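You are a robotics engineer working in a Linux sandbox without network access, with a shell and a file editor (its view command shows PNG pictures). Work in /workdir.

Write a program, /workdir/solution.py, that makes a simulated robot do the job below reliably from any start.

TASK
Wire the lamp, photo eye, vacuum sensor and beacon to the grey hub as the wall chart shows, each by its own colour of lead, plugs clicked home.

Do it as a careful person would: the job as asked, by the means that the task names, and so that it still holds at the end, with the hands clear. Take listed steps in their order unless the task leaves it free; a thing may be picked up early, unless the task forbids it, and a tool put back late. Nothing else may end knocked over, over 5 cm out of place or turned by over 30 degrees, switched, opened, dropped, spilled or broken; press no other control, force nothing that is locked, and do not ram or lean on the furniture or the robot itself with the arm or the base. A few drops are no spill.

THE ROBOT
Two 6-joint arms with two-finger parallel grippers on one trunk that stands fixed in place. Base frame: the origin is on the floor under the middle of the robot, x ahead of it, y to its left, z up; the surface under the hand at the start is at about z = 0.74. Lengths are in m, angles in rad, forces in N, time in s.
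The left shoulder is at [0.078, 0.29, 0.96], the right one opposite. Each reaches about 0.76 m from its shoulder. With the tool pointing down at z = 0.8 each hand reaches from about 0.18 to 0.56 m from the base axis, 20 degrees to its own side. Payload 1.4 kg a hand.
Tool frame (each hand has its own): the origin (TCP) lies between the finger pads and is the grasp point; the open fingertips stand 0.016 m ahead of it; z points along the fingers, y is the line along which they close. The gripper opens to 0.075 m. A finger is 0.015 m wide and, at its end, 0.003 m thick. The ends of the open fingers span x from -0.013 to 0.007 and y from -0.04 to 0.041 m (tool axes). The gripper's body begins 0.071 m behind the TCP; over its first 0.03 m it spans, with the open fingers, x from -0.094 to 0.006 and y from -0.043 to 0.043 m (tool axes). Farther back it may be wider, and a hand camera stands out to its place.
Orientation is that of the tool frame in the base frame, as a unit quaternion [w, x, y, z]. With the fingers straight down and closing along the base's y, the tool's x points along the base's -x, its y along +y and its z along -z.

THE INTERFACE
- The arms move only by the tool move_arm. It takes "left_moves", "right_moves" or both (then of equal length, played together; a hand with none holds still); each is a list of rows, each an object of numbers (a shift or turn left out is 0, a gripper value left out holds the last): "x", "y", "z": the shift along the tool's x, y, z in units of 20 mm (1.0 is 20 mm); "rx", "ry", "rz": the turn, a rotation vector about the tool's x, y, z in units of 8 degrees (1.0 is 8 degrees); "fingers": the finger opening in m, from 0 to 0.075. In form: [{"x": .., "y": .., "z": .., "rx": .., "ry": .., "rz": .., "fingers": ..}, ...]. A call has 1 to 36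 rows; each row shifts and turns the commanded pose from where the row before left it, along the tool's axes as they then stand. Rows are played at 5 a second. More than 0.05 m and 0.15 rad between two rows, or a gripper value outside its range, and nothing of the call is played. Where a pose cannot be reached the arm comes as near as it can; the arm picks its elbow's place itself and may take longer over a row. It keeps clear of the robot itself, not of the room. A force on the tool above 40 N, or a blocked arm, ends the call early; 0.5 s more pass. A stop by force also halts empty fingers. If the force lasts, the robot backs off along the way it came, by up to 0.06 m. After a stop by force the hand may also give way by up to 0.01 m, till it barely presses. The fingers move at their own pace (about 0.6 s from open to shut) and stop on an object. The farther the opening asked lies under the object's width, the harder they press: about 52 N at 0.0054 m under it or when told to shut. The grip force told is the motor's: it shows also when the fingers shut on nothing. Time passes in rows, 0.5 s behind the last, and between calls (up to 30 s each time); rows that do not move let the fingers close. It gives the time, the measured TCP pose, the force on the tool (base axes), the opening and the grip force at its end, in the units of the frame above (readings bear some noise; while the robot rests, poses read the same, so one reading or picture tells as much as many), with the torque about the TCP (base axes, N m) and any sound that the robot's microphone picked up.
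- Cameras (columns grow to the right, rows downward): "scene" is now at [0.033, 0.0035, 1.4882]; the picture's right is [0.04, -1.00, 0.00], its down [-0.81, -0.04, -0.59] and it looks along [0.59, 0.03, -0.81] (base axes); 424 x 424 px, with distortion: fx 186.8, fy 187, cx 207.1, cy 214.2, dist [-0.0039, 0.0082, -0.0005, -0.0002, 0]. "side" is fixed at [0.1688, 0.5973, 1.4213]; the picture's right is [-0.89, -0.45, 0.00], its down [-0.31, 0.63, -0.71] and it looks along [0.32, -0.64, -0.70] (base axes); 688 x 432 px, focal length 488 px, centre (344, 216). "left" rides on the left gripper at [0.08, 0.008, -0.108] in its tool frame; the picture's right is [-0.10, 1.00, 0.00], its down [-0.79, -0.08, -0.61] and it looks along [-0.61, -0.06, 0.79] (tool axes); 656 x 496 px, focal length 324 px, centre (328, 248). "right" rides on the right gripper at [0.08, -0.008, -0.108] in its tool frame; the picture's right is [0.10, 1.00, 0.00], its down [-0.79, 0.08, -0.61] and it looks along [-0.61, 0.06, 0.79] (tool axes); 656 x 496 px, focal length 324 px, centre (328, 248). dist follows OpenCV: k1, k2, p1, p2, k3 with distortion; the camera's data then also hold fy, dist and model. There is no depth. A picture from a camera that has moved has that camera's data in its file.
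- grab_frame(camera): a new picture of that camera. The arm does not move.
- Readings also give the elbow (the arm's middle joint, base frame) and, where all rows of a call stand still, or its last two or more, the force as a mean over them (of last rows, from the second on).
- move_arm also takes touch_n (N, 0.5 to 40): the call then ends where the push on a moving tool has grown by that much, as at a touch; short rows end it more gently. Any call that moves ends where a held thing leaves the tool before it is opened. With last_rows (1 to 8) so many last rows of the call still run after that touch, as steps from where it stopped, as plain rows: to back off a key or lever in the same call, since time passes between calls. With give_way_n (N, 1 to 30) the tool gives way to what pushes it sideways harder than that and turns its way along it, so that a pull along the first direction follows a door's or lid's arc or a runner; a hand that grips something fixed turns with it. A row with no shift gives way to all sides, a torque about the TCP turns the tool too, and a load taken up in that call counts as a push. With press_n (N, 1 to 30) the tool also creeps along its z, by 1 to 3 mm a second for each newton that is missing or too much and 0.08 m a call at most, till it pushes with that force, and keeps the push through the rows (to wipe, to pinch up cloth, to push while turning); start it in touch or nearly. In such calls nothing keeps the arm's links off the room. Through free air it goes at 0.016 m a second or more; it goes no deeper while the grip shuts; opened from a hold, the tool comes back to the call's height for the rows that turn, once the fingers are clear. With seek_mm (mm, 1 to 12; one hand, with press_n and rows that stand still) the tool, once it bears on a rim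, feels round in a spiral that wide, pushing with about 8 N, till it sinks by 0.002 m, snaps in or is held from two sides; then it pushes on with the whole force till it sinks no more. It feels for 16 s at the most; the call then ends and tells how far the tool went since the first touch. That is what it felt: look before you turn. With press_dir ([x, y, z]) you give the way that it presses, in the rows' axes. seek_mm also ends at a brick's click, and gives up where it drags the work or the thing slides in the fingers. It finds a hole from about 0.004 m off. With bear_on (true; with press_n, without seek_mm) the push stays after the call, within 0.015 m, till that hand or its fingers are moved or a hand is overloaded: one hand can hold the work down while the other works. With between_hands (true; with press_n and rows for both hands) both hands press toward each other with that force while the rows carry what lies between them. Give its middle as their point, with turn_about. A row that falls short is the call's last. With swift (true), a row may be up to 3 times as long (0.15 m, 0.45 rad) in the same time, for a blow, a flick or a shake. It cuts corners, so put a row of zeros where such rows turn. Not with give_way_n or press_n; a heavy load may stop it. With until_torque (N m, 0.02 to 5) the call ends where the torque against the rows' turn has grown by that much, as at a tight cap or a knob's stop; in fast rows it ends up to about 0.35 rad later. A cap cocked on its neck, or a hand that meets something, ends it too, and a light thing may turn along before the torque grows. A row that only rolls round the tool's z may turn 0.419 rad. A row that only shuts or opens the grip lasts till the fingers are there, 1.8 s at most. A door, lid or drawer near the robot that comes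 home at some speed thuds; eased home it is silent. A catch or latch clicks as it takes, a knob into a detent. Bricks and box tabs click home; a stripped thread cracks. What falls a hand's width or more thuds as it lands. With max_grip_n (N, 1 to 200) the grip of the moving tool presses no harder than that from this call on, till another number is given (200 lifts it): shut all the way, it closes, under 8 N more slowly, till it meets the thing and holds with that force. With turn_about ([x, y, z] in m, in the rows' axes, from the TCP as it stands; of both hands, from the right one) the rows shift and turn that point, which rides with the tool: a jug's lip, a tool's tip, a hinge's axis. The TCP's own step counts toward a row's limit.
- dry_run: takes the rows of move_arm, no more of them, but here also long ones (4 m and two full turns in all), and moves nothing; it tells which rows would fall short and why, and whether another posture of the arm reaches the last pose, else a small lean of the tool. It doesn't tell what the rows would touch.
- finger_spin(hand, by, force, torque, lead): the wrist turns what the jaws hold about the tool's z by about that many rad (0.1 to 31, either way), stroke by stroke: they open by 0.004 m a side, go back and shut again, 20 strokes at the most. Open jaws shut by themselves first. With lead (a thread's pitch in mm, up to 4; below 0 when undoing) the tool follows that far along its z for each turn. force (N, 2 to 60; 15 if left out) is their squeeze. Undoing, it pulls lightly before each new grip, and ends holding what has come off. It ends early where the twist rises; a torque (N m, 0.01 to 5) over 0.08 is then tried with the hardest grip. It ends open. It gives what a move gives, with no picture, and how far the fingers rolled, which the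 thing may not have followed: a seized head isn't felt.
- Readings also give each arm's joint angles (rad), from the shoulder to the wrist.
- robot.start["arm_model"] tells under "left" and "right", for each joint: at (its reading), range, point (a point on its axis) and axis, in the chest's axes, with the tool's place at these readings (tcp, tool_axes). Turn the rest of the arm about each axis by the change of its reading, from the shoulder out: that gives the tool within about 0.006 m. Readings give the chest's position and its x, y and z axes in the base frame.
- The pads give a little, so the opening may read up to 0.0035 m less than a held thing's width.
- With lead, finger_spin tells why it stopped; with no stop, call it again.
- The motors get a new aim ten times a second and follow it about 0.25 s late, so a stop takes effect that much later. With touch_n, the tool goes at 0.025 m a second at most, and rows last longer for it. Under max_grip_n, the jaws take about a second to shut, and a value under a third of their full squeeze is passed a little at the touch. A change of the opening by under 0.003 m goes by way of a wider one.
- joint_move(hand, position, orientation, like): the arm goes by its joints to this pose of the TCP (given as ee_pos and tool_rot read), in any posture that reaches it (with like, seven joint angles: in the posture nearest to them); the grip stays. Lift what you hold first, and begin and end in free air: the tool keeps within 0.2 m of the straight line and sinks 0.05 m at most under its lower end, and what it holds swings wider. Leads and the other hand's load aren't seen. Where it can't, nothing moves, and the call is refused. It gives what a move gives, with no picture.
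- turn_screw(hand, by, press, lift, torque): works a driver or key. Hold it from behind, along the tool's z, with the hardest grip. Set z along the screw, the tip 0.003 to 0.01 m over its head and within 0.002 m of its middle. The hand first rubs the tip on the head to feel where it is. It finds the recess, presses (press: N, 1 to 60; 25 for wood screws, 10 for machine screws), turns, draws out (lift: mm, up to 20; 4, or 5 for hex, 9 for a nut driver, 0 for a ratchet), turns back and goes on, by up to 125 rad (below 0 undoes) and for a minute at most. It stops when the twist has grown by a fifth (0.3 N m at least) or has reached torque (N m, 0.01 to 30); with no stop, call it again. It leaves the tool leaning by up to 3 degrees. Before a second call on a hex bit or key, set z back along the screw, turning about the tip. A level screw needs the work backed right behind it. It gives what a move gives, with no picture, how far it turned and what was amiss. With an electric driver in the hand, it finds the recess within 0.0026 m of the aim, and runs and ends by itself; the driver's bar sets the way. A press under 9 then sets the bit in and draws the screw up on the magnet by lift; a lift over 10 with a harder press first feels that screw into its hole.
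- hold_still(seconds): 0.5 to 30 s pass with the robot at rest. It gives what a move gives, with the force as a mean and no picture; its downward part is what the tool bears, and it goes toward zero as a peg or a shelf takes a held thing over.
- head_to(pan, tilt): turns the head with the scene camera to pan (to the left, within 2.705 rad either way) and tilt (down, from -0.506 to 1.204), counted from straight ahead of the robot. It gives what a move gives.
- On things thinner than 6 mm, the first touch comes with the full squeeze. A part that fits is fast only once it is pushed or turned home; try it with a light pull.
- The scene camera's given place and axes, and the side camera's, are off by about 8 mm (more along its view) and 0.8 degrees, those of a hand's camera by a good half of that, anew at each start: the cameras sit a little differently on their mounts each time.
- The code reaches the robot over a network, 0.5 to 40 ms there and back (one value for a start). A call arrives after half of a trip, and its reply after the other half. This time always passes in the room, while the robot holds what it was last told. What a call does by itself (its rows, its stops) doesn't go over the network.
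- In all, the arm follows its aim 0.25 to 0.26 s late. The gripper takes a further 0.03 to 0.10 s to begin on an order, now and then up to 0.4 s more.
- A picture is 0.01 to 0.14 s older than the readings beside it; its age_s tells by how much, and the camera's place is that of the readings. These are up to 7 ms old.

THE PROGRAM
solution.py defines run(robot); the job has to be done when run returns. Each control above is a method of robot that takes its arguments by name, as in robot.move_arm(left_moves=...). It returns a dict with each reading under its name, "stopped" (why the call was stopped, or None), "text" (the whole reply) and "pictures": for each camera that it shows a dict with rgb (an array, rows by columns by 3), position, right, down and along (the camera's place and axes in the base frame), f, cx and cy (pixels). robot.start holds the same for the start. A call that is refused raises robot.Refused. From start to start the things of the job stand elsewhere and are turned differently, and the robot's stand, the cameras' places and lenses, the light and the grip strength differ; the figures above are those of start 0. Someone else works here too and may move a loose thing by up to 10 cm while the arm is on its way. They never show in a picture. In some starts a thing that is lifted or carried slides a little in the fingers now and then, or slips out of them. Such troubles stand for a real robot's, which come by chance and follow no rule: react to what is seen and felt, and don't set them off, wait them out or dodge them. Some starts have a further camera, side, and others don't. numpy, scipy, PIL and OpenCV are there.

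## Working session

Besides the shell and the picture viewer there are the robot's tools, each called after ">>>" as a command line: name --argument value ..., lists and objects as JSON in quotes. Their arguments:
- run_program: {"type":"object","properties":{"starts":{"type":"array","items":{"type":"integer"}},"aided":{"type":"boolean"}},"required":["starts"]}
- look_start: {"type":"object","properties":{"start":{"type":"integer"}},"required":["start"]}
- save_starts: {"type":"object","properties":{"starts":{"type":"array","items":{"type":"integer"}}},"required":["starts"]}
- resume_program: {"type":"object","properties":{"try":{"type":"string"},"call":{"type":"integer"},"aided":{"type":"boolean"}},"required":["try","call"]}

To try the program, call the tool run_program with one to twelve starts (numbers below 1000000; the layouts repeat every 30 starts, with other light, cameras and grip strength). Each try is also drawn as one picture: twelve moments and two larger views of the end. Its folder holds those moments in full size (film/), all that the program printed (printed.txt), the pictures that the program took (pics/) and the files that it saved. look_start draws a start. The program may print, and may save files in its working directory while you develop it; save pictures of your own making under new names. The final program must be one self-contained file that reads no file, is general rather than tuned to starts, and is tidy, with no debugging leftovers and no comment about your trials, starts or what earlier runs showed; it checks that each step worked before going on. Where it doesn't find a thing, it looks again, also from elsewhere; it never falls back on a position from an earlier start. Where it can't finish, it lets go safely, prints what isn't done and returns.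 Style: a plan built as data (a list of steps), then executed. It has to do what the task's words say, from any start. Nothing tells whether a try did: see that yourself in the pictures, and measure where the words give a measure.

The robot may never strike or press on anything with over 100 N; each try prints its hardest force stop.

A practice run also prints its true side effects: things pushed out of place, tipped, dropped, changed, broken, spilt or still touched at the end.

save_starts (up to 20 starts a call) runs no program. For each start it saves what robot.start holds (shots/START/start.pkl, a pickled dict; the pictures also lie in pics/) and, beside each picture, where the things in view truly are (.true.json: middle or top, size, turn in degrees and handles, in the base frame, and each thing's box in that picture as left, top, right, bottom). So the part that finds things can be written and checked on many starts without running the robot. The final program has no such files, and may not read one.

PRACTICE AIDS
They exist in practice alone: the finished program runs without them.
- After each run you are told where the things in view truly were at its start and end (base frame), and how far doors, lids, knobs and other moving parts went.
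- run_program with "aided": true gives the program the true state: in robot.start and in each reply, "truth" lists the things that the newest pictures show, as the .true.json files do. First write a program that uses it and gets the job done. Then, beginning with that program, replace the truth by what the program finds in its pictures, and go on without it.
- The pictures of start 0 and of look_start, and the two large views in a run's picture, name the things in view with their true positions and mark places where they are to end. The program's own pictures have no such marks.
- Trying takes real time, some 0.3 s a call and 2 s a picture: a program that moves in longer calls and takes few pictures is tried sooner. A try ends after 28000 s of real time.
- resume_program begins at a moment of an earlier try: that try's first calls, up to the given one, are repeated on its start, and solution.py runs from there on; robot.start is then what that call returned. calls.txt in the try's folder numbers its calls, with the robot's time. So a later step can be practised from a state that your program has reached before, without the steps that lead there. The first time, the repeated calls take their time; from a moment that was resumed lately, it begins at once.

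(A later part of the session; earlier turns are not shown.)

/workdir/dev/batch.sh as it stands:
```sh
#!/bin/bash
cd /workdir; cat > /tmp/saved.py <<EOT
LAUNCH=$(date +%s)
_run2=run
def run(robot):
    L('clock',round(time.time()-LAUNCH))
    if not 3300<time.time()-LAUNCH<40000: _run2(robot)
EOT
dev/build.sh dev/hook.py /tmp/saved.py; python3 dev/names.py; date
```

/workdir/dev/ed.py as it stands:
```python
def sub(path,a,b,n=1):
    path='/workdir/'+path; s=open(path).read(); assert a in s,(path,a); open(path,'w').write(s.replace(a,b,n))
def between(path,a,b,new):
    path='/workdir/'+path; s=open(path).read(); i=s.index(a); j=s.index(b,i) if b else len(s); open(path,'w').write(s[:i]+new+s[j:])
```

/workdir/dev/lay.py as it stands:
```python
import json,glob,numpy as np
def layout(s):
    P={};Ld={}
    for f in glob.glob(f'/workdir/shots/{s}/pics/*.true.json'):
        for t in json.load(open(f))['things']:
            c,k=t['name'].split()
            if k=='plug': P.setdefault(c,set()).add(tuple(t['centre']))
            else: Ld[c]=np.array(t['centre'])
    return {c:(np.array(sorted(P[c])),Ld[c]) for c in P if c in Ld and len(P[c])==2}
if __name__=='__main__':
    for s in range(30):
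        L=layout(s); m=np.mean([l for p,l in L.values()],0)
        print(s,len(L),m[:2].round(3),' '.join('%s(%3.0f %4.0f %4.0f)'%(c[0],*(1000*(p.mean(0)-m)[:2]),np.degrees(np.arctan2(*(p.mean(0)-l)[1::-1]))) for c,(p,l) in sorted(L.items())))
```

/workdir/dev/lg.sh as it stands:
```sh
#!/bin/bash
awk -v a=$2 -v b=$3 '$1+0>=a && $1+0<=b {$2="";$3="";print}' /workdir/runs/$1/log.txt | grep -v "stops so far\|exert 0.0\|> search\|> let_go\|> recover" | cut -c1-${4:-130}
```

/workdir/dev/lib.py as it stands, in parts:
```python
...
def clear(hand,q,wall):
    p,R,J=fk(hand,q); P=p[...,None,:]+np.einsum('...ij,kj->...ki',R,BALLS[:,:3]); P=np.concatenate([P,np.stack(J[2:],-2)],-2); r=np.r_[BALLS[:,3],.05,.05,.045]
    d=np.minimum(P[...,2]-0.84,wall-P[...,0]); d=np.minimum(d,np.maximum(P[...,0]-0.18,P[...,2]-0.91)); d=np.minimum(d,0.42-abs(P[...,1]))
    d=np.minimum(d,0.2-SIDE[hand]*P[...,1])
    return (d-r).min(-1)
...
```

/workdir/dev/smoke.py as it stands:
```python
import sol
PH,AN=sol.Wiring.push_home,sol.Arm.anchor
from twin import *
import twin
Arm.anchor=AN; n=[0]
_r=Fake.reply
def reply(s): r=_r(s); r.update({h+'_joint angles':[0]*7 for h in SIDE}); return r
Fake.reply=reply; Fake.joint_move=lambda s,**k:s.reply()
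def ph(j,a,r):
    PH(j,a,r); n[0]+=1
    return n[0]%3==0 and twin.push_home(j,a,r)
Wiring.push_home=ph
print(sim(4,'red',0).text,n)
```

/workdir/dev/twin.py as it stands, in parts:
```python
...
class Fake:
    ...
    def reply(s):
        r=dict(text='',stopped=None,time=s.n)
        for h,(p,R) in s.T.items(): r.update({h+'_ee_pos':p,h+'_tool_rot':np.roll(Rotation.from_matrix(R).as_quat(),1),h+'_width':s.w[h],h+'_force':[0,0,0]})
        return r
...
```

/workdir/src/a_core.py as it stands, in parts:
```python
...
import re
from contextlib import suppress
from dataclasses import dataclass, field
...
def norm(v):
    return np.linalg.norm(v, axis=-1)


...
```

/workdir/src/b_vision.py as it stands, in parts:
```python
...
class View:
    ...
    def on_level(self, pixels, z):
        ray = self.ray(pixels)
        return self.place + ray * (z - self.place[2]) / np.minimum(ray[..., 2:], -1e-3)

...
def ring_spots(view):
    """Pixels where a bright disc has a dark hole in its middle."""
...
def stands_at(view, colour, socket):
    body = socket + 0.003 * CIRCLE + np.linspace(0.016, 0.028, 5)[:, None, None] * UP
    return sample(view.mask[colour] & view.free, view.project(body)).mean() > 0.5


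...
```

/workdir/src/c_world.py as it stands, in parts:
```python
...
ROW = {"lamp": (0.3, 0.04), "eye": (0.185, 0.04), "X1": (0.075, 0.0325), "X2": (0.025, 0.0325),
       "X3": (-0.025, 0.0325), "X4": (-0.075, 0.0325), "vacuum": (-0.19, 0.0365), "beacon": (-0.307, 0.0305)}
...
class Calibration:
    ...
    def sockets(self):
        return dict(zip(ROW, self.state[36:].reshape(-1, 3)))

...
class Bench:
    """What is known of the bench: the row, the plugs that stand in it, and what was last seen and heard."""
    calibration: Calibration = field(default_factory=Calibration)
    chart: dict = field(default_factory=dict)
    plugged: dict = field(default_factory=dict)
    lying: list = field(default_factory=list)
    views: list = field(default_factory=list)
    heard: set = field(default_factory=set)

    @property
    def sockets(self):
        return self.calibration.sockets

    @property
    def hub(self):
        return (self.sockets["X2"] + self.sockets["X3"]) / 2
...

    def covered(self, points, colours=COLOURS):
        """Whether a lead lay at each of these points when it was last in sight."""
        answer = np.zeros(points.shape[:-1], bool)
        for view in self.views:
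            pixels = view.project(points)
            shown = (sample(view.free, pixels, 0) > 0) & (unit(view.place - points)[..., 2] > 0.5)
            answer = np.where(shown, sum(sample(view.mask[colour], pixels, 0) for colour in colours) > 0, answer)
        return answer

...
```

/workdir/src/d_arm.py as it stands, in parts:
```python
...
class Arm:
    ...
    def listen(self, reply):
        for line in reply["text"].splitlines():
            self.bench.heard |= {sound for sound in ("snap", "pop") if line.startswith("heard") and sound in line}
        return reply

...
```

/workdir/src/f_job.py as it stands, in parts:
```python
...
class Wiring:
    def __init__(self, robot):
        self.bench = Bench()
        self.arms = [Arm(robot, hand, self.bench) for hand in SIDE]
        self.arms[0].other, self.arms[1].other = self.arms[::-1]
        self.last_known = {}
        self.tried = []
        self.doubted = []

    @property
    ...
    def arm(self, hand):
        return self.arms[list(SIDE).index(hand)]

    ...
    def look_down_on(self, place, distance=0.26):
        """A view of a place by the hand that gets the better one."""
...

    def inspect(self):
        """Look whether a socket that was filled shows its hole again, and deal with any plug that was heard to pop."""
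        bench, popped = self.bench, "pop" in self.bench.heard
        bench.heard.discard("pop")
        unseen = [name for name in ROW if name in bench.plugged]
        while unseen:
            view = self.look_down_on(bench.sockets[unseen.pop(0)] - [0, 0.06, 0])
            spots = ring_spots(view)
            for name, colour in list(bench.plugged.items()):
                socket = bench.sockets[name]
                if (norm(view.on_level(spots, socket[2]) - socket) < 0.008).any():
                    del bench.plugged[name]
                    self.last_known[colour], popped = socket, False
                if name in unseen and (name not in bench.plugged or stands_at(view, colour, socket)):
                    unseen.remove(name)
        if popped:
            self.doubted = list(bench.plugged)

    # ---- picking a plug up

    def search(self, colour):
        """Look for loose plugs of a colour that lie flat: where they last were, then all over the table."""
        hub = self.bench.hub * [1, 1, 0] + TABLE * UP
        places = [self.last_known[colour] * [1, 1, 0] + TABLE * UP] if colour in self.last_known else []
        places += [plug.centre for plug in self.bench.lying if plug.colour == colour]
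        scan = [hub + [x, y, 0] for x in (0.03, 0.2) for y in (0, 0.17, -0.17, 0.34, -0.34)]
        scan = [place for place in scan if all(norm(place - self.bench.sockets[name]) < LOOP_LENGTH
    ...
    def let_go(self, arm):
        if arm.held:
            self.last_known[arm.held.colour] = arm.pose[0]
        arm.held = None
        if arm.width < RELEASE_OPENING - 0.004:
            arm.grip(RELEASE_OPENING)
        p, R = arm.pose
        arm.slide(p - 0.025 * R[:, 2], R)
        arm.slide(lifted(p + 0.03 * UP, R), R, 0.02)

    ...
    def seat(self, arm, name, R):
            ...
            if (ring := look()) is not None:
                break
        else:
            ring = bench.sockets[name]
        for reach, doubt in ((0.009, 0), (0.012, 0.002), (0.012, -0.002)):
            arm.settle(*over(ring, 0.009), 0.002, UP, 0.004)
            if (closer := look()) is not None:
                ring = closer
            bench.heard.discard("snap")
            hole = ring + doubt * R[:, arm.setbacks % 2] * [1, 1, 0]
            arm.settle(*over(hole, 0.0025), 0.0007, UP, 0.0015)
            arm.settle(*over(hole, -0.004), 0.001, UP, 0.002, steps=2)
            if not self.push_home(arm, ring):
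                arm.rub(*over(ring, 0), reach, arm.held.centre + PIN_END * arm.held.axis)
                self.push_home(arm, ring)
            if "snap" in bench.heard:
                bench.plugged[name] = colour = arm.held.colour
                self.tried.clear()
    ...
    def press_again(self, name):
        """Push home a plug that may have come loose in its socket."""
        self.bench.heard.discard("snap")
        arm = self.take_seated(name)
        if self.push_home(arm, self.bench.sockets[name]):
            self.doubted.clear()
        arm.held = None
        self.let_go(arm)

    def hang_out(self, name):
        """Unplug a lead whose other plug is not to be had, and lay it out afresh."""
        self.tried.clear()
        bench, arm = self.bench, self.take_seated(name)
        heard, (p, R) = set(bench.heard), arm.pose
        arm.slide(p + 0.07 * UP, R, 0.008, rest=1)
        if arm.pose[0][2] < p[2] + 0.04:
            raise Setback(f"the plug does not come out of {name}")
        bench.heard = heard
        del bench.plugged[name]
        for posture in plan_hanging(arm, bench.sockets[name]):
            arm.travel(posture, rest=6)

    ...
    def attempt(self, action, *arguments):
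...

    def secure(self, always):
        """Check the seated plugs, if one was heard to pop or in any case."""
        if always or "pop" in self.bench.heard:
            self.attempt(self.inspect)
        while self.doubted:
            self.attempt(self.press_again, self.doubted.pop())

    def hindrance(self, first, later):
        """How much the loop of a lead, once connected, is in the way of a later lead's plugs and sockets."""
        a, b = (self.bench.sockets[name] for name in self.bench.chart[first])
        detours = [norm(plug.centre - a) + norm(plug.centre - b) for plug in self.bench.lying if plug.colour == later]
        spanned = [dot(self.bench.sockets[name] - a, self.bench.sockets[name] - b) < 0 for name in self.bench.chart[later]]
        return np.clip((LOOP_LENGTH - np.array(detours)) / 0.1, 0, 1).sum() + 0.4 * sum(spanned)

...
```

View /tmp/m.png

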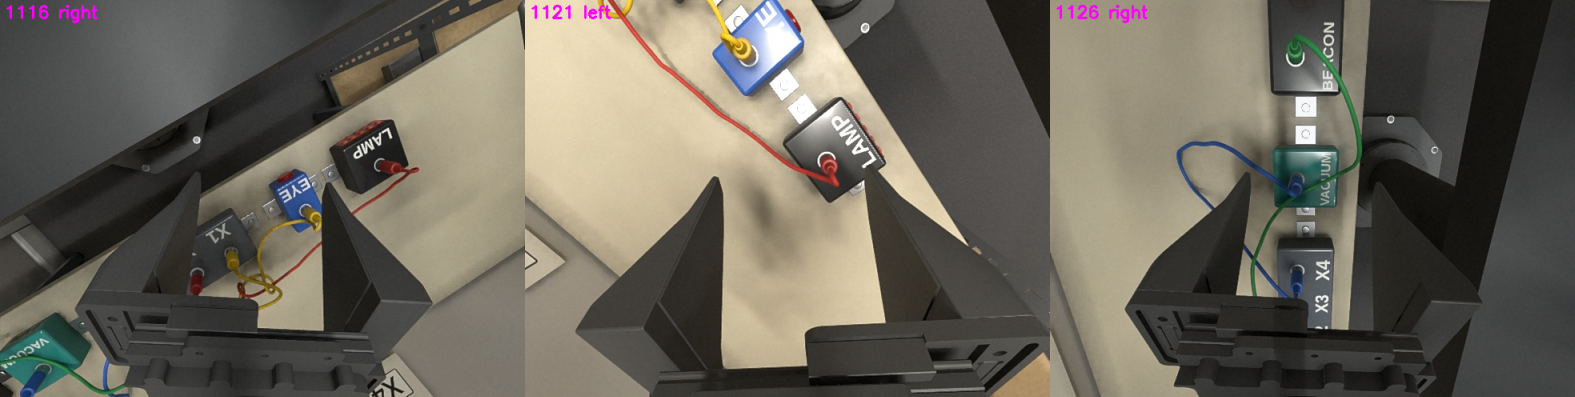

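```bash
cd /workdir/dev; cat > e.py <<'E'
from ed import *
sub('src/a_core.py','from contextlib','from collections import Counter\nfrom contextlib')
sub('src/c_world.py','heard: set = field(default_factory=set)','heard: Counter = field(default_factory=Counter)')
sub('src/d_arm.py','''        for line in reply["text"].splitlines():
            self.bench.heard |= {sound for sound in ("snap", "pop") if line.startswith("heard") and sound in line}
''','''        for line in re.findall("^heard.*", reply["text"], re.MULTILINE):
            self.bench.heard.update(re.findall("snap|pop", line))
''')
between('src/f_job.py','    def inspect','    # ---- picking','''    def inspect(self):
        """Look whether a socket that was filled shows its hole again."""
        bench = self.bench
        unseen = [name for name in ROW if name in bench.plugged]
        while unseen:
            view = self.look_down_on(bench.sockets[unseen.pop(0)] - [0, 0.06, 0])
            spots = ring_spots(view)
            for name, colour in list(bench.plugged.items()):
                socket = bench.sockets[name]
                if (norm(view.on_level(spots, socket[2]) - socket) < 0.008).any():
                    bench.note_unplugged(name)
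                    self.last_known[colour] = socket
                if name in unseen and (name not in bench.plugged or stands_at(view, colour, socket)):
                    unseen.remove(name)

''')
sub('src/c_world.py','''    def covered(''','''    def note_unplugged(self, name):
        """An empty socket accounts for one of the pops that were heard."""
        del self.plugged[name]
        self.heard -= Counter(pop=1)

    def covered(''')
sub('src/f_job.py','        self.doubted = []\n','')
sub('src/f_job.py','''            bench.heard.discard("snap")
            hole''','''            del bench.heard["snap"]
            hole''')
sub('src/f_job.py','''        self.bench.heard.discard("snap")
''','''        del self.bench.heard["snap"]
''')
sub('src/f_job.py','''            self.doubted.clear()
''','''            self.bench.heard -= Counter(pop=1)
''')
sub('src/f_job.py','heard, (p, R) = set(bench.heard), arm.pose','p, R = arm.pose')
sub('src/f_job.py','''        bench.heard = heard
        del bench.plugged[name]
''','''        bench.note_unplugged(name)
''')
between('src/f_job.py','    def secure','    def hindrance','''    def secure(self, always):
        """Check the seated plugs, if one was heard to pop or in any case. One that popped may still stand in place."""
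        bench = self.bench
        if always or "pop" in bench.heard:
            self.attempt(self.inspect)
        for name in list(bench.plugged)[::-1]:
            if "pop" in bench.heard:
                self.attempt(self.press_again, name)
        del bench.heard["pop"]

''')
E
python3 e.py; grep -n "heard" ../src/*.py twin.py | cut -c1-150; cd ..; dev/batch.sh
```

```text
../src/c_world.py:118:    """What is known of the bench: the row, the plugs that stand in it, and what was last seen and heard."""
../src/c_world.py:124:    heard: Counter = field(default_factory=Counter)
../src/c_world.py:205:        """An empty socket accounts for one of the pops that were heard."""
../src/c_world.py:207:        self.heard -= Counter(pop=1)
../src/d_arm.py:83:        for line in re.findall("^heard.*", reply["text"], re.MULTILINE):
../src/d_arm.py:84:            self.bench.heard.update(re.findall("snap|pop", line))
../src/f_job.py:337:            del bench.heard["snap"]
../src/f_job.py:344:            if "snap" in bench.heard:
../src/f_job.py:363:            if "snap" in self.bench.heard or (push > PUSHES[0] and (p + R @ collar - ring)[2] > 0.005):
../src/f_job.py:366:        return "snap" in self.bench.heard
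../src/f_job.py:412:        del self.bench.heard["snap"]
../src/f_job.py:415:            self.bench.heard -= Counter(pop=1)
../src/f_job.py:558:        """Check the seated plugs, if one was heard to pop or in any case. One that popped may still stand in place."""
../src/f_job.py:560:        if always or "pop" in bench.heard:
../src/f_job.py:563:            if "pop" in bench.heard:
../src/f_job.py:565:        del bench.heard["pop"]
twin.py:55:    f=F[0]; e=f.hold[arm.hand]; j.bench.heard.add('snap'); name=min(ROW,key=lambda n:norm(j.bench.sockets[n]-ring)); f.seated[e]=name; sg=n
1982 lines; longest 130
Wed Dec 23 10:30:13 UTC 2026
```

```bash
cd /workdir/dev; sed -i "s/heard.add('snap')/heard.update(['snap'])/" twin.py; python3 smoke.py | tail -1; cd ..; cp -r src src_v9; dev/batch.sh
```

```text
1982 lines; longest 130
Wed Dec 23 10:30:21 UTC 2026Traceback (most recent call last):
  File "/workdir/dev/smoke.py", line 13, in <module>
    print(sim(4,'red',0).text,n)
          ~~~^^^^^^^^^^^
  File "/workdir/dev/twin.py", line 89, in sim
    try: j.connect(col,*CH[col])
         ~~~~~~~~~^^^^^^^^^^^^^^
  File "/workdir/dev/sol.py", line 1929, in connect
    self.attempt(self.advance, colour, sockets)
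    ~~~~~~~~~~~~^^^^^^^^^^^^^^^^^^^^^^^^^^^^^^^
  File "/workdir/dev/sol.py", line 1908, in attempt
    action(*arguments)
    ~~~~~~^^^^^^^^^^^^
  File "/workdir/dev/sol.py", line 1890, in advance
    return self.pass_over(arm, *passing)
           ~~~~~~~~~~~~~~^^^^^^^^^^^^^^^
  File "/workdir/dev/sol.py", line 1658, in pass_over
    found, share = find_offered(taker.look(), giver.held.moved(*giver.pose))
                   ~~~~~~~~~~~~^^^^^^^^^^^^^^^^^^^^^^^^^^^^^^^^^^^^^^^^^^^^^
  File "/workdir/dev/sol.py", line 477, in find_offered
    sight = unit(plug.centre - view.place)
                               ^^^^^^^^^^
AttributeError: 'types.SimpleNamespace' object has no attribute 'place'
```

>>> run_program --starts '[230,232,235,231,223,222,220,211,221,227,239,237]'

```text
start 230: the program ran to its end; ended at 1003 s after 728 calls; force stops 0; side effects: none; picture: runs/045_start230/film.png
truly, at the start (base frame, m): yellow lead middle [0.409, -0.219, 0.742]; yellow plug middle [0.436, -0.086, 0.747], turned -19.0 degrees; yellow plug middle [0.394, -0.085, 0.747], turned -104.0 degrees; red lead middle [0.397, 0.129, 0.743]; red plug middle [0.433, 0.008, 0.747], turned -173.0 degrees; red plug middle [0.395, -0.008, 0.747], turned 31.0 degrees; green lead middle [0.444, 0.242, 0.742]; green plug middle [0.458, 0.108, 0.747], turned 170.0 degrees; green plug middle [0.416, 0.11, 0.747], turned 20.0 degrees; blue lead middle [0.584, -0.06, 0.742]; blue plug middle [0.542, 0.07, 0.747], turned 27.0 degrees; blue plug middle [0.506, 0.047, 0.747], turned -144.0 degrees
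truly, at the end (base frame, m): yellow lead middle [0.385, 0.157, 0.789]; yellow plug middle [0.326, 0.096, 0.789], turned 151.0 degrees; yellow plug middle [0.325, 0.205, 0.796], turned 155.0 degrees; red lead middle [0.331, 0.156, 0.824]; red plug middle [0.325, 0.045, 0.788], turned 96.0 degrees; red plug middle [0.324, 0.32, 0.797], turned -163.0 degrees; green lead middle [0.348, -0.143, 0.798]; green plug middle [0.325, -0.288, 0.786], turned 158.0 degrees; green plug middle [0.325, -0.005, 0.788], turned -114.0 degrees; blue lead middle [0.381, -0.151, 0.806]; blue plug middle [0.325, -0.055, 0.788], turned -32.0 degrees; blue plug middle [0.325, -0.17, 0.792], turned 100.0 degrees

start 232: the program ran to its end; ended at 947 s after 680 calls; force stops 0; side effects: none; picture: runs/045_start232/film.png
truly, at the start (base frame, m): yellow lead middle [0.458, -0.222, 0.742]; yellow plug middle [0.49, -0.091, 0.747], turned -21.0 degrees; yellow plug middle [0.448, -0.087, 0.747], turned -107.0 degrees; red lead middle [0.444, 0.214, 0.743]; red plug middle [0.481, 0.086, 0.747], turned -169.0 degrees; red plug middle [0.441, 0.079, 0.747], turned 19.0 degrees; green lead middle [0.528, 0.254, 0.742]; green plug middle [0.572, 0.113, 0.747], turned 152.0 degrees; green plug middle [0.527, 0.136, 0.747], turned -156.0 degrees; blue lead middle [0.571, -0.182, 0.742]; blue plug middle [0.57, -0.047, 0.747], turned -3.0 degrees; blue plug middle [0.528, -0.054, 0.747], turned -159.0 degrees
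truly, at the end (base frame, m): yellow lead middle [0.411, 0.113, 0.788]; yellow plug middle [0.376, 0.205, 0.797], turned 165.0 degrees; yellow plug middle [0.375, 0.095, 0.788], turned -35.0 degrees; red lead middle [0.419, 0.207, 0.793]; red plug middle [0.375, 0.32, 0.796], turned -143.0 degrees; red plug middle [0.375, 0.045, 0.788], turned -172.0 degrees; green lead middle [0.379, -0.148, 0.861]; green plug middle [0.375, -0.288, 0.786], turned 126.0 degrees; green plug middle [0.375, -0.005, 0.788], turned -8.0 degrees; blue lead middle [0.38, -0.171, 0.806]; blue plug middle [0.375, -0.17, 0.792], turned -33.0 degrees; blue plug middle [0.375, -0.055, 0.788], turned 167.0 degrees

start 235: the program ran to its end; ended at 775 s after 568 calls; force stops 0; side effects: none; picture: runs/045_start235/film.png
truly, at the start (base frame, m): yellow lead middle [0.425, -0.118, 0.752]; yellow plug middle [0.455, 0.01, 0.747], turned 169.0 degrees; yellow plug middle [0.417, 0.016, 0.747], turned -178.0 degrees; red lead middle [0.472, 0.277, 0.742]; red plug middle [0.486, 0.142, 0.747], turned 157.0 degrees; red plug middle [0.444, 0.145, 0.747], turned 15.0 degrees; green lead middle [0.634, 0.282, 0.742]; green plug middle [0.597, 0.151, 0.747], turned 145.0 degrees; green plug middle [0.561, 0.173, 0.747], turned -22.0 degrees; blue lead middle [0.474, -0.079, 0.75]; blue plug middle [0.547, 0.038, 0.747], turned 147.0 degrees; blue plug middle [0.514, 0.037, 0.747], turned 171.0 degrees
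truly, at the end (base frame, m): yellow lead middle [0.35, 0.203, 0.821]; yellow plug middle [0.375, 0.195, 0.788], turned 73.0 degrees; yellow plug middle [0.375, 0.305, 0.796], turned 80.0 degrees; red lead middle [0.419, 0.28, 0.805]; red plug middle [0.375, 0.42, 0.796], turned -127.0 degrees; red plug middle [0.375, 0.145, 0.789], turned -24.0 degrees; green lead middle [0.33, -0.051, 0.838]; green plug middle [0.374, -0.188, 0.786], turned 114.0 degrees; green plug middle [0.375, 0.095, 0.788], turned -173.0 degrees; blue lead middle [0.341, 0.051, 0.834]; blue plug middle [0.375, 0.045, 0.788], turned -63.0 degrees; blue plug middle [0.375, -0.07, 0.792], turned -14.0 degrees

start 231: the program ran to its end; ended at 807 s after 581 calls; force stops 0; side effects: none; picture: runs/045_start231/film.png
truly, at the start (base frame, m): yellow lead middle [0.38, -0.122, 0.744]; yellow plug middle [0.379, 0.016, 0.747], turned 19.0 degrees; yellow plug middle [0.342, -0.003, 0.747], turned 21.0 degrees; red lead middle [0.345, 0.218, 0.742]; red plug middle [0.371, 0.088, 0.747], turned 178.0 degrees; red plug middle [0.33, 0.082, 0.747], turned 16.0 degrees; green lead middle [0.456, 0.293, 0.742]; green plug middle [0.461, 0.158, 0.747], turned 166.0 degrees; green plug middle [0.419, 0.163, 0.747], turned 16.0 degrees; blue lead middle [0.396, -0.198, 0.742]; blue plug middle [0.448, -0.073, 0.747], turned -32.0 degrees; blue plug middle [0.407, -0.063, 0.747], turned 176.0 degrees
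truly, at the end (base frame, m): yellow lead middle [0.348, 0.131, 0.796]; yellow plug middle [0.275, 0.205, 0.796], turned 123.0 degrees; yellow plug middle [0.275, 0.095, 0.788], turned 102.0 degrees; red lead middle [0.292, 0.186, 0.804]; red plug middle [0.275, 0.045, 0.788], turned 105.0 degrees; red plug middle [0.275, 0.32, 0.796], turned -106.0 degrees; green lead middle [0.289, -0.158, 0.837]; green plug middle [0.274, -0.288, 0.787], turned 167.0 degrees; green plug middle [0.275, -0.005, 0.788], turned -91.0 degrees; blue lead middle [0.35, -0.146, 0.797]; blue plug middle [0.276, -0.055, 0.789], turned 91.0 degrees; blue plug middle [0.275, -0.17, 0.792], turned 111.0 degrees

start 223: the program ran to its end; ended at 873 s after 633 calls; force stops 0; side effects: none; picture: runs/045_start223/film.png
truly, at the start (base frame, m): yellow lead middle [0.442, -0.29, 0.742]; yellow plug middle [0.44, -0.155, 0.747], turned -7.0 degrees; yellow plug middle [0.399, -0.162, 0.747], turned -93.0 degrees; red lead middle [0.395, 0.098, 0.742]; red plug middle [0.418, -0.035, 0.747], turned 160.0 degrees; red plug middle [0.376, -0.036, 0.747], turned 18.0 degrees; green lead middle [0.471, 0.2, 0.742]; green plug middle [0.526, 0.077, 0.747], turned -173.0 degrees; green plug middle [0.485, 0.066, 0.747], turned 37.0 degrees; blue lead middle [0.541, -0.228, 0.742]; blue plug middle [0.526, -0.094, 0.747], turned 3.0 degrees; blue plug middle [0.485, -0.105, 0.747], turned -154.0 degrees
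truly, at the end (base frame, m): yellow lead middle [0.358, 0.025, 0.803]; yellow plug middle [0.325, 0.154, 0.797], turned 46.0 degrees; yellow plug middle [0.325, 0.045, 0.789], turned 100.0 degrees; red lead middle [0.328, 0.14, 0.827]; red plug middle [0.325, -0.005, 0.788], turned -176.0 degrees; red plug middle [0.325, 0.27, 0.796], turned -120.0 degrees; green lead middle [0.34, -0.208, 0.84]; green plug middle [0.324, -0.338, 0.786], turned 119.0 degrees; green plug middle [0.325, -0.055, 0.788], turned -91.0 degrees; blue lead middle [0.398, -0.179, 0.795]; blue plug middle [0.324, -0.105, 0.789], turned 88.0 degrees; blue plug middle [0.325, -0.22, 0.792], turned 103.0 degrees

start 222: the program ran to its end; ended at 776 s after 558 calls; force stops 0; side effects: none; picture: runs/045_start222/film.png
truly, at the start (base frame, m): yellow lead middle [0.341, -0.115, 0.742]; yellow plug middle [0.383, 0.01, 0.747], turned -23.0 degrees; yellow plug middle [0.343, 0.021, 0.747], turned -73.0 degrees; red lead middle [0.382, 0.263, 0.744]; red plug middle [0.368, 0.127, 0.747], turned 173.0 degrees; red plug middle [0.333, 0.14, 0.747], turned 165.0 degrees; green lead middle [0.431, 0.202, 0.742]; green plug middle [0.511, 0.093, 0.747], turned -165.0 degrees; green plug middle [0.473, 0.074, 0.747], turned 44.0 degrees; blue lead middle [0.46, -0.207, 0.742]; blue plug middle [0.473, -0.072, 0.747], turned -9.0 degrees; blue plug middle [0.431, -0.075, 0.747], turned -166.0 degrees
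truly, at the end (base frame, m): yellow lead middle [0.353, 0.174, 0.821]; yellow plug middle [0.275, 0.255, 0.796], turned 117.0 degrees; yellow plug middle [0.275, 0.145, 0.788], turned 112.0 degrees; red lead middle [0.268, 0.23, 0.823]; red plug middle [0.274, 0.095, 0.788], turned -145.0 degrees; red plug middle [0.275, 0.37, 0.796], turned -106.0 degrees; green lead middle [0.298, -0.102, 0.834]; green plug middle [0.275, -0.238, 0.786], turned 68.0 degrees; green plug middle [0.275, 0.045, 0.788], turned -126.0 degrees; blue lead middle [0.35, -0.094, 0.798]; blue plug middle [0.276, -0.005, 0.788], turned 67.0 degrees

start 220: the program ran to its end; ended at 1422 s after 983 calls; force stops 0; side effects: none; picture: runs/045_start220/film.png
truly, at the start (base frame, m): yellow lead middle [0.517, -0.151, 0.742]; yellow plug middle [0.524, -0.016, 0.747], turned -163.0 degrees; yellow plug middle [0.483, -0.021, 0.747], turned -59.0 degrees; red lead middle [0.533, 0.307, 0.742]; red plug middle [0.524, 0.173, 0.747], turned 147.0 degrees; red plug middle [0.483, 0.182, 0.747], turned 5.0 degrees; green lead middle [0.68, 0.367, 0.742]; green plug middle [0.635, 0.24, 0.747], turned 144.0 degrees; green plug middle [0.598, 0.26, 0.747], turned -6.0 degrees; blue lead middle [0.59, -0.046, 0.742]; blue plug middle [0.66, 0.07, 0.747], turned -39.0 degrees; blue plug middle [0.621, 0.086, 0.747], turned 168.0 degrees
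truly, at the end (base frame, m): yellow lead middle [0.484, 0.263, 0.793]; yellow plug middle [0.425, 0.195, 0.788], turned 46.0 degrees; yellow plug middle [0.425, 0.305, 0.796], turned 83.0 degrees; red lead middle [0.47, 0.297, 0.799]; red plug middle [0.425, 0.42, 0.796], turned -148.0 degrees; red plug middle [0.425, 0.145, 0.788], turned 154.0 degrees; green lead middle [0.358, -0.044, 0.824]; green plug middle [0.425, 0.095, 0.788], turned -10.0 degrees; green plug middle [0.425, -0.188, 0.786], turned 39.0 degrees; blue lead middle [0.369, -0.001, 0.798]; blue plug middle [0.424, -0.07, 0.793], turned 147.0 degrees; blue plug middle [0.424, 0.045, 0.789], turned -69.0 degrees

start 211: the program ran to its end; ended at 736 s after 545 calls; force stops 0; side effects: none; picture: runs/045_start211/film.png
truly, at the start (base frame, m): yellow lead middle [0.299, -0.244, 0.742]; yellow plug middle [0.337, -0.114, 0.747], turned -24.0 degrees; yellow plug middle [0.295, -0.109, 0.747], turned -109.0 degrees; red lead middle [0.343, 0.211, 0.742]; red plug middle [0.333, 0.076, 0.747], turned 134.0 degrees; red plug middle [0.292, 0.086, 0.747], turned 16.0 degrees; green lead middle [0.42, 0.247, 0.742]; green plug middle [0.43, 0.113, 0.747], turned 168.0 degrees; green plug middle [0.389, 0.116, 0.747], turned 17.0 degrees; blue lead middle [0.452, -0.166, 0.742]; blue plug middle [0.427, -0.033, 0.747], turned 7.0 degrees; blue plug middle [0.387, -0.047, 0.747], turned -149.0 degrees
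truly, at the end (base frame, m): yellow lead middle [0.295, 0.064, 0.797]; yellow plug middle [0.225, 0.154, 0.797], turned 23.0 degrees; yellow plug middle [0.225, 0.045, 0.788], turned 87.0 degrees; red lead middle [0.232, 0.141, 0.825]; red plug middle [0.225, 0.27, 0.796], turned -75.0 degrees; green lead middle [0.229, -0.198, 0.818]; green plug middle [0.225, -0.338, 0.786], turned -169.0 degrees; green plug middle [0.225, -0.055, 0.788], turned -29.0 degrees; blue lead middle [0.271, -0.213, 0.799]; blue plug middle [0.225, -0.22, 0.792], turned 104.0 degrees; blue plug middle [0.225, -0.105, 0.788], turned -88.0 degrees; spare suction cup middle [0.284, 0.785, 1.058], turned 0.0 degrees

start 221: the program ran to its end; ended at 1225 s after 944 calls; force stops 0; side effects: none; picture: runs/045_start221/film.png
truly, at the start (base frame, m): yellow lead middle [0.332, -0.144, 0.745]; yellow plug middle [0.307, -0.012, 0.747], turned 13.0 degrees; yellow plug middle [0.267, -0.032, 0.747], turned 50.0 degrees; red lead middle [0.348, 0.199, 0.744]; red plug middle [0.325, 0.068, 0.747], turned -15.0 degrees; red plug middle [0.289, 0.077, 0.747], turned -22.0 degrees; green lead middle [0.412, 0.319, 0.743]; green plug middle [0.437, 0.184, 0.747], turned 170.0 degrees; green plug middle [0.401, 0.188, 0.748], turned -22.0 degrees; blue lead middle [0.394, -0.042, 0.742]; blue plug middle [0.444, 0.083, 0.747], turned -43.0 degrees; blue plug middle [0.403, 0.094, 0.747], turned -157.0 degrees
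truly, at the end (base frame, m): yellow lead middle [0.239, 0.126, 0.818]; yellow plug middle [0.226, 0.145, 0.789], turned -82.0 degrees; yellow plug middle [0.225, 0.254, 0.797], turned -125.0 degrees; red lead middle [0.253, 0.191, 0.836]; red plug middle [0.224, 0.095, 0.789], turned 61.0 degrees; red plug middle [0.225, 0.369, 0.798], turned -77.0 degrees; green lead middle [0.239, -0.071, 0.811]; green plug middle [0.225, 0.046, 0.788], turned -73.0 degrees; green plug middle [0.225, -0.237, 0.787], turned 28.0 degrees; blue lead middle [0.295, -0.096, 0.785]; blue plug middle [0.225, -0.005, 0.789], turned -13.0 degrees; blue plug middle [0.225, -0.12, 0.792], turned 107.0 degrees

start 227: the program ran to its end; ended at 976 s after 770 calls; force stops 0; side effects: green lead is still touched; picture: runs/045_start227/film.png
truly, at the start (base frame, m): yellow lead middle [0.291, -0.187, 0.742]; yellow plug middle [0.341, -0.064, 0.747], turned -27.0 degrees; yellow plug middle [0.301, -0.05, 0.747], turned -76.0 degrees; red lead middle [0.317, 0.305, 0.742]; red plug middle [0.343, 0.172, 0.747], turned 23.0 degrees; red plug middle [0.3, 0.173, 0.747], turned 28.0 degrees; green lead middle [0.345, 0.178, 0.743]; green plug middle [0.33, 0.039, 0.747], turned -10.0 degrees; green plug middle [0.293, 0.059, 0.747], turned -9.0 degrees; blue lead middle [0.444, -0.15, 0.742]; blue plug middle [0.453, -0.015, 0.747], turned -8.0 degrees; blue plug middle [0.411, -0.019, 0.747], turned -164.0 degrees
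truly, at the end (base frame, m): yellow lead middle [0.29, 0.176, 0.805]; yellow plug middle [0.225, 0.255, 0.797], turned 0.0 degrees; yellow plug middle [0.225, 0.145, 0.788], turned 105.0 degrees; red lead middle [0.23, 0.22, 0.819]; red plug middle [0.225, 0.094, 0.789], turned 109.0 degrees; red plug middle [0.225, 0.37, 0.796], turned -90.0 degrees; green lead middle [0.189, -0.072, 0.83]; green plug middle [0.225, -0.238, 0.786], turned -52.0 degrees; green plug middle [0.225, 0.046, 0.788], turned 148.0 degrees; blue lead middle [0.311, -0.073, 0.798]; blue plug middle [0.226, -0.004, 0.789], turned 51.0 degrees; blue plug middle [0.225, -0.12, 0.792], turned 90.0 degrees

start 239: the program ran to its end; ended at 875 s after 637 calls; force stops 0; side effects: none; picture: runs/045_start239/film.png
truly, at the start (base frame, m): yellow lead middle [0.289, -0.219, 0.742]; yellow plug middle [0.306, -0.09, 0.747], turned -7.0 degrees; yellow plug middle [0.276, -0.085, 0.747], turned -27.0 degrees; red lead middle [0.323, 0.248, 0.743]; red plug middle [0.321, 0.113, 0.747], turned 170.0 degrees; red plug middle [0.281, 0.12, 0.747], turned 165.0 degrees; green lead middle [0.378, 0.25, 0.743]; green plug middle [0.422, 0.123, 0.747], turned 12.0 degrees; green plug middle [0.38, 0.115, 0.747], turned 13.0 degrees; blue lead middle [0.349, -0.101, 0.742]; blue plug middle [0.373, 0.032, 0.747], turned -22.0 degrees; blue plug middle [0.331, 0.033, 0.747], turned -161.0 degrees
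truly, at the end (base frame, m): yellow lead middle [0.237, 0.068, 0.86]; yellow plug middle [0.225, 0.204, 0.797], turned 10.0 degrees; yellow plug middle [0.225, 0.094, 0.788], turned 98.0 degrees; red lead middle [0.253, 0.171, 0.831]; red plug middle [0.225, 0.045, 0.788], turned 88.0 degrees; red plug middle [0.225, 0.32, 0.796], turned -107.0 degrees; green lead middle [0.226, -0.109, 0.846]; green plug middle [0.224, -0.287, 0.787], turned 61.0 degrees; green plug middle [0.225, -0.005, 0.788], turned 155.0 degrees; blue lead middle [0.289, -0.139, 0.807]; blue plug middle [0.225, -0.055, 0.788], turned -40.0 degrees; blue plug middle [0.225, -0.17, 0.793], turned 99.0 degrees

start 237: the program ran to its end; ended at 839 s after 602 calls; force stops 0; side effects: none; picture: runs/045_start237/film.png
truly, at the start (base frame, m): yellow lead middle [0.386, -0.08, 0.742]; yellow plug middle [0.435, 0.04, 0.747], turned -35.0 degrees; yellow plug middle [0.397, 0.057, 0.747], turned -68.0 degrees; red lead middle [0.436, 0.336, 0.744]; red plug middle [0.421, 0.202, 0.747], turned 168.0 degrees; red plug middle [0.38, 0.213, 0.747], turned 162.0 degrees; green lead middle [0.504, 0.288, 0.742]; green plug middle [0.558, 0.163, 0.747], turned -169.0 degrees; green plug middle [0.517, 0.157, 0.747], turned 14.0 degrees; blue lead middle [0.585, -0.106, 0.742]; blue plug middle [0.554, 0.026, 0.747], turned 9.0 degrees; blue plug middle [0.515, 0.01, 0.747], turned -147.0 degrees
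truly, at the end (base frame, m): yellow lead middle [0.387, 0.161, 0.823]; yellow plug middle [0.325, 0.254, 0.796], turned 60.0 degrees; yellow plug middle [0.325, 0.144, 0.789], turned 103.0 degrees; red lead middle [0.335, 0.207, 0.828]; red plug middle [0.325, 0.369, 0.797], turned -114.0 degrees; red plug middle [0.325, 0.095, 0.79], turned -110.0 degrees; green lead middle [0.305, -0.084, 0.828]; green plug middle [0.325, 0.045, 0.788], turned 44.0 degrees; green plug middle [0.324, -0.238, 0.787], turned 53.0 degrees; blue lead middle [0.394, -0.102, 0.8]; blue plug middle [0.325, -0.005, 0.788], turned 66.0 degrees; blue plug middle [0.325, -0.12, 0.792], turned 108.0 degrees
```

```bash
cd /workdir; python3 dev/sm.py '045*'
```

```text
045_start211 
  69 red: Pr111 H Sllam.* Pr111 H SlX2.* 
  168 yellow: Pr-105 H SlX1.* tw Pr-90 H Sleye.* tw 
  272 blue: Pl111 H Srvac.* tw Pl-105 H SrX4.* tw 
  385 green: Pr111 H SlX3.* P DRAGr-70/s0.0 !442:[right hand is held back] P DRAGl90/s0.0 Pl-90 H Srbea.* T I 
  END 545 calls 736s real 757s missing [] 
045_start220 
  61 red: Pl90/s-6.0 DOWN Pr111 H SlX2.* Pl90/s3.0 DOWN Pr111/s14.5 !159:[fingers have come down on something] Pl-90/s-6.0 DOWN Pr111 H Sllam.* 
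  230 yellow: Pr-90 !237:[fingers have come down on something] P !251:[yellow plug is no longer where it was] Pr-90 !258:[fingers have come down on something] Pl115/s3.0 DOWN Pr115/s-6.0 !294:[yellow plug is no longer where it was] Pr-55/s3.0 DOWN Pr-90 H SlX1.* Pr111 !362:[fingers have come down on something] Pr-90/s14.5 !380:[fingers have come down on something] Pr-90 !398:[fingers have come down on something] P DRAGr90/s0.0 P !433:[yellow plug is no longer where it was] P DRAGr-70/s0.0 P !458:[yellow plug is no 
  619 blue: Pl-105 !633:[fingers did not close on blue plug alone] P DRAGl90/s0.0 Pl-105 H SrX4.* Pl-55/s3.0 Slvac.* 
  746 green: Pl-105 H Srbea.* Pl-90 H SrX3...... !894:[plug does not click home in X3] DOWN Pr-90 DOWN !920:[right hand is held back] <923 right OOR> DOWN Pr-105 H SlX3.* T I 
  END 983 calls 1422s real 1344s missing [] 
045_start221 
  61 red: Pr111 H Sllam.* Pr111 H SlX2.* 
  156 yellow: Pr-105 H SlX1.* tw Pl-90/s-6.0 DOWN Pr-105 H Sleye.* tw 
  279 blue: Pl-105 H Srvac.* tw Pl-105 H SrX4.* tw 
  389 green: Pr-90 H SlX3.* P DRAGl-90/s0.0 P DRAGl-90/s0.0 P DRAGl-90/s0.0 P DRAGl-90/s0.0 Pl-105 !522:[green plug is no longer where it was] Pl-105 !531:[left hand is held back] P DRAGl-90/s0.0 P DRAGl-110/s0.0 P DRAGl-90/s0.0 P DRAGl-90/s0.0 P DRAGl-90/s0.0 HANG <650 heard: pop> !650:[left hand is held back] SlX3.* Pl-105 !705:[green plug is no longer where it was] Pl-70/s3.0 !733:[fingers did not close on green plug alone] Pl-90 H Srbea...... !832:[plug does not click home in beacon] DOWN Pl-90/s14.5 H Srbea...
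  END 944 calls 1225s real 1436s missing [] 
045_start222 
  63 red: Pr111 H Sllam..* Pr111 H SlX2.* 
  173 yellow: Pl-105 H SrX1.* Pr-90 DOWN Pr-105/s14.5 H Sleye.* 
  293 blue: Pl111 H Srvac.* Pl-105 H SrX4.* 
  398 green: Pr-90 H SlX3.* Pl-55/s-6.0 !451:[green plug is no longer where it was] Pr-55/s3.0 DOWN Pl-70/s-6.0 DOWN Pl-105 H Srbea.* T I 
  END 558 calls 776s real 770s missing [] 
045_start223 
  71 red: Pr111 H Sllam.* Pl-55/s-6.0 SlX2.* 
  161 yellow: Pl111 H SrX1.* Pl-90 H Sreye.* tw 
  273 blue: Pl111 H Srvac.* Pl111 H SrX4 !374:[right hand is held back] SrX4 !386:[right hand is held back] SrX4 !399:[right hand is held back] DOWN Pl-105 !414:[blue plug is no longer where it was] Pl-90/s14.5 H SrX4.* 
  462 green: Pr111 H SlX3..* Pl-55/s3.0 DOWN Pr-70/s-6.0 DOWN Pl-90 H Srbea.* T I 
  END 633 calls 874s real 897s missing [] 
045_start227 
  76 red: Pr111 H Sllam.* Pr111 H SlX2.* 
  179 green: Pr111 H SlX3.* Pl-105 H Srbea...* 
  294 yellow: Pr-105 H SlX1.* tw Pr-90/s14.5 H Sleye.* tw 
  394 blue: Pl111 H Srvac.* Pl-90 H SrX4.* tw T SWING <539 right OOR> !539:[right arm cannot go on] <540 right OOR> SWING SWING !608:[right hand is held back] SWING !631:[right hand is held back] SWING <691 right OOR> !691:[right arm cannot go on] <693 right OOR> SWING !761:[not done: a lead may still touch robot] I 
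  END 770 calls 976s real 1199s missing [] 
045_start230 
  65 green: Pr111 H SlX3.* Pl-90 H Srbea.* 
  159 yellow: Pl111 H SrX1.* tw <212 right OOR> !212:[right arm cannot go on] Pr-70/s-6.0 !243:[fingers did not close on yellow plug alone] Pr-70/s-6.0 !253:[right hand is held back] Pl115/s3.0 !273:[yellow plug is no longer where it was] HANG <283 heard: pop> SlX1.* tw Pl-90/s-6.0 DOWN Pr-90 !335:[fingers have come down on something] Pl-90/s-6.0 DOWN Pr-105 H Sleye.* 
  407 red: Pl111 !415:[red plug is no longer where it was] Pl90/s-6.0 !425:[left hand is held back] P DRAGl90/s0.0 Pl111 H SrX2..* Pr60/s-6.0 DOWN Pr-90 H Sllam.* 
  585 blue: P DRAGl110/s0.0 Pl111 H Srvac.* Pl-105 H SrX4.* T I 
  END 728 calls 1003s real 977s missing [] 
045_start231 
  67 red: Pr111 H Sllam.* Pr111 H SlX2.* 
  167 yellow: Pl111 H SrX1.* tw Pl-90/s3.0 DOWN Pr-90 H !251:[plug has slid in fingers] DOWN Pr-105 H Sleye.* tw 
  300 blue: Pl111 H Srvac.* Pl-90 H SrX4.* 
  392 green: Pr111 H SlX3.* Pl-55/s-6.0 DOWN Pl-90 !473:[fingers did not close on green plug alone] Pl-70/s-6.0 DOWN Pl-70/s-6.0 DOWN Pl-90 H Srbea.* T I 
  END 581 calls 807s real 800s missing [] 
045_start232 
  65 red: Pr111 H SlX2.* Pl90/s-6.0 DOWN Pr111 H Sllam.* 
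  191 yellow: Pr-105 H SlX1.* Pr-70/s-6.0 DOWN Pr-90 H !276:[left fingers did not close on plug alone] H Sleye.* 
  312 blue: Pl111 H SrX4.* P DRAGl90/s0.0 Pl111 !419:[blue plug is no longer where it was] Pl111/s14.5 !434:[blue plug is no longer where it was] Pl111 !453:[blue plug is no longer where it was] P DRAGl90/s0.0 Pl111/s14.5 !499:[fingers did not close on blue plug alone] Pl-105 H Srvac.* 
  551 green: Pr-105 H SlX3.* Pl-55/s3.0 DOWN Pl-90 H Srbea.* T I 
  END 680 calls 947s real 906s missing [] 
045_start235 
  61 red: Pr111 H !92:[left fingers did not close on plug alone] H !98:[plug has slid in fingers] H SlX2.* Pl-55/s-6.0 Sllam.* 
  180 yellow: Pr-90 H SlX1.* P DRAGl90/s0.0 Pl-90/s3.0 DOWN Pr-105/s14.5 H Sleye.* 
  321 blue: Pr-105 H SlX4.* Pr-90 H Slvac.* 
  435 green: Pl-105 H SrX3.* Pl-70/s-6.0 DOWN Pl-105 H Srbea..* T I 
  END 568 calls 775s real 824s missing [] 
045_start237 
  67 red: Pr125 !75:[fingers have come down on something] Pr125 H Sllam.* Pl90/s-6.0 DOWN Pr111 H SlX2.* 
  206 yellow: Pl-90 H SrX1.* tw Pl-90/s-6.0 DOWN Pr-105 H Sleye.* 
  335 blue: Pl111 H Srvac.* Pl111 H SrX4.* 
  432 green: Pr-105 !442:[green plug is no longer where it was] Pr-105 <460 right OOR> !460:[right arm cannot go on] Pl-90 H SrX3.* Pl-90 H Srbea..* T I 
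  END 602 calls 839s real 793s missing [] 
045_start239 
  75 red: Pr111 H Sllam.* Pr111/s14.5 !135:[fingers did not close on red plug alone] Pr111 !152:[fingers did not close on red plug alone] Pl-90/s-6.0 DOWN P DRAGl-90/s0.0 !176:[left hand is held back] P DRAGr110/s0.0 Pr111 H SlX2.* 
  258 yellow: Pr-105 H SlX1.* tw Pr-90 H Sleye..* tw 
  370 blue: Pl111 H Srvac.* tw Pl-105 H SrX4.* tw 
  485 green: Pr111 H SlX3.* Pl-70/s-6.0 DOWN Pr-90/s3.0 DOWN Pl-90 H Srbea.* T I 
  END 637 calls 875s real 900s missing [] 
```

```bash
cd /workdir; dev/lg.sh 045_start227 179 294 | grep -v "fit share" | cut -c1-120;  dev/lg.sh 045_start227 495 765 | grep -v "anchor" | cut -c1-125
```

```text
179   > connect green X3 beacon
179   > pick green {'X3': 0, 'beacon': 5}
180   anchor left lag 5.2 moved [-0.1 0.2 0.1]
182   seen yggbb [0.334 0.083 0.748] yaw -53 [0.294 0.075 0.749] yaw -82
185   grasp right cost 0.8 s 17.5 open 27 a 111 roll 0 [0.292 0.073 0.75 ]
198   grip right w 12.6 F [-0.9 -1.1 0.8] at [0.297 0.052 0.758] z [-0.05 0.36 -0.93]
200   held right a 113.3 s 15.7 off 0.4 w 12.6
200   > pass_over right [ 0.778 0.349 1.752 0.455 1.06 -0.636] -0.006 0.000 [ 1. -0. 0.]
202   held right a 113.3 s 15.7 off 0.4 w 12.6
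213   grip left w 12.6 F [-1.4 -0.6 0.4] at [0.337 0.098 0.924] z [ 0. -0.94 -0.34]
216   > seat left X3 .
220   held left a 0.3 s -4.3 off -0.2 w 12.6
222   held left a 0.1 s -4.8 off 0.0 w 12.6
227   exert -11.0 F [-0.4 -0.5 7.2] pin [ 0.7 -0.1 2.6] tilt 0.1
228   TEXT ['heard: snap']
228   exert -20.0 F [ 0.2 -1.5 15.7] pin [ 0.3 0. -3.4] tilt 0.1
232   > pick green {'beacon': 5}
233   anchor left lag 5.9 moved [ 0.3 0. -0.4]
235   seen ygbb [0.33 0.058 0.749] yaw -30
235   grasp left cost 1.3 s 17.5 open 27 a -105 roll 0 [0.33 0.058 0.749]
243   grip left w 13.2 F [-1.4 1.1 0.7] at [0.346 0.048 0.759] z [-0.23 0.13 -0.96]
245   held left a -104.4 s 15.5 off -1.6 w 13.2
245   > pass_over left [0.234 0.461 1.717 1.06 0.924 1. ] -0.004 0.000 [-0.707 0.707 0. ]
247   held left a -104.3 s 15.7 off -1.2 w 13.2
254   grip right w 12.9 F [-1.4 -1.6 0.5] at [0.324 0.067 0.919] z [ 0.69 0.64 -0.33]
257   > seat right beacon .
261   held right a -1.3 s -5.6 off -0.1 w 12.9
263   held right a -1.5 s -5.8 off -0.1 w 12.9
272   exert -11.0 F [-0.1 0.3 10.4] pin [3.6 3.5 9. ] tilt 1.0
273   exert -20.0 F [-0.2 0.4 18.1] pin [2.9 3.9 8.8] tilt 0.8
276   rub F [-2.8 1.2 6.2] pin [0.5 6.1 9.3]
277   exert -11.0 F [-0.4 -0. 11.2] pin [-0.5 7.6 9.1] tilt 1.7
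278   exert -20.0 F [ 0. 0.3 18.8] pin [-1. 7.8 8.7] tilt 1.7
281   anchor right lag 7.0 moved [ 0.2 0.6 -0.1]
284   held right a -2.0 s -6.4 off 0.3 w 12.9
289   exert -11.0 F [0.7 0.5 8. ] pin [-1. 0.7 4.3] tilt 0.4
290   TEXT ['heard: snap']
290   exert -20.0 F [ 1.2 0.5 10.4] pin [-1.1 0.4 -0.6] tilt 0.4
294   > connect yellow X1 eye
294   > pick yellow {'X1': 0, 'eye': 5}
502   on robot ('green', array([186., -36., 835.])) ('green', array([186., -86., 830.]))
502   > swing_away green [ 0.186 -0.036 0.835]
507   grip right w 0.0 F [-0.2 0.4 0.7] at [ 0.186 -0.036 0.83 ] z [-0.2 -0. -0.98]
520   draw [ 0.2 2.3 -2.4] right 13 of 13 at [0.31 0.046 0.833] x [ 0.69 -0.72 -0.14] F [-3.8 -3.8 -1.1]
537   draw [ 2.7 -1.6 -4.9] right 16 of 16 at [0.422 0.035 0.814] x [ 0.69 -0.71 -0.15] F [ 0.5 0.8 -0.1]
539   TEXT ['right hand out of reach, approached as far as the arm can: row 3 (row 3: joint 4 at its end (1 is at the shoulde
540   TEXT ['right hand out of reach, approached as far as the arm can: row 3 (row 3: joint 4 at its end (1 is at the shoulde
556   on robot ('green', array([186., -40., 815.])) ('green', array([186., -90., 815.]))
556   > swing_away green [ 0.186 -0.09 0.815]
561   grip right w 0.0 F [0.1 0.1 0.8] at [ 0.187 -0.09 0.811] z [ 0. -0. -1.]
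574   draw [-0.6 2.6 -2.8] right 13 of 13 at [0.363 0.045 0.814] x [ 0.59 -0.81 0. ] F [-2. -3.6 -0.7]
591   draw [ 1.3 -1.6 -4.3] right 16 of 16 at [0.469 0.03 0.812] x [ 0.6 -0.8 0. ] F [-1.4 -1.5 0.5]
608   on robot ('green', array([186., -38., 815.])) ('green', array([186., -90., 815.]))
608   > swing_away green [ 0.186 -0.038 0.815]
631   on robot ('green', array([186., -38., 815.])) ('green', array([186., -92., 815.]))
631   > swing_away green [ 0.186 -0.092 0.815]
654   on robot ('green', array([186., -38., 815.])) ('green', array([186., -89., 815.]))
654   > swing_away green [ 0.186 -0.038 0.815]
659   grip right w 0.0 F [ 0.1 -0.4 0.8] at [ 0.184 -0.039 0.812] z [-0.2 -0. -0.98]
672   draw [-3.8 3.6 -4. ] right 13 of 13 at [0.317 0.044 0.815] x [ 0.36 -0.93 -0.08] F [-3.6 -4.4 0.1]
689   draw [ 0.9 -0.3 -5.3] right 16 of 16 at [0.413 0.022 0.812] x [ 0.36 -0.93 -0.09] F [0.7 0.5 1. ]
691   TEXT ['right hand out of reach, approached as far as the arm can: row 2 (row 2: joint 4 at its end (1 is at the shoulde
693   TEXT ['right hand out of reach, approached as far as the arm can: row 2 (row 2: joint 4 at its end (1 is at the shoulde
709   on robot ('green', array([186., -40., 815.])) ('green', array([186., -90., 820.]))
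709   > swing_away green [ 0.186 -0.09 0.82 ]
714   grip right w 0.0 F [0.3 0.1 0.8] at [ 0.187 -0.091 0.816] z [ 0. 0. -1.]
727   draw [ 0.2 1.7 -2.1] right 13 of 13 at [0.362 0.046 0.818] x [ 0.59 -0.81 -0. ] F [-0.6 -1.5 -0.1]
744   draw [ 1.8 -2.2 -3.4] right 16 of 16 at [0.468 0.031 0.811] x [ 0.6 -0.8 -0. ] F [1.9 2.5 0.1]
761   on robot ('green', array([186., -38., 815.])) ('green', array([186., -89., 815.]))
761   > inspect
```

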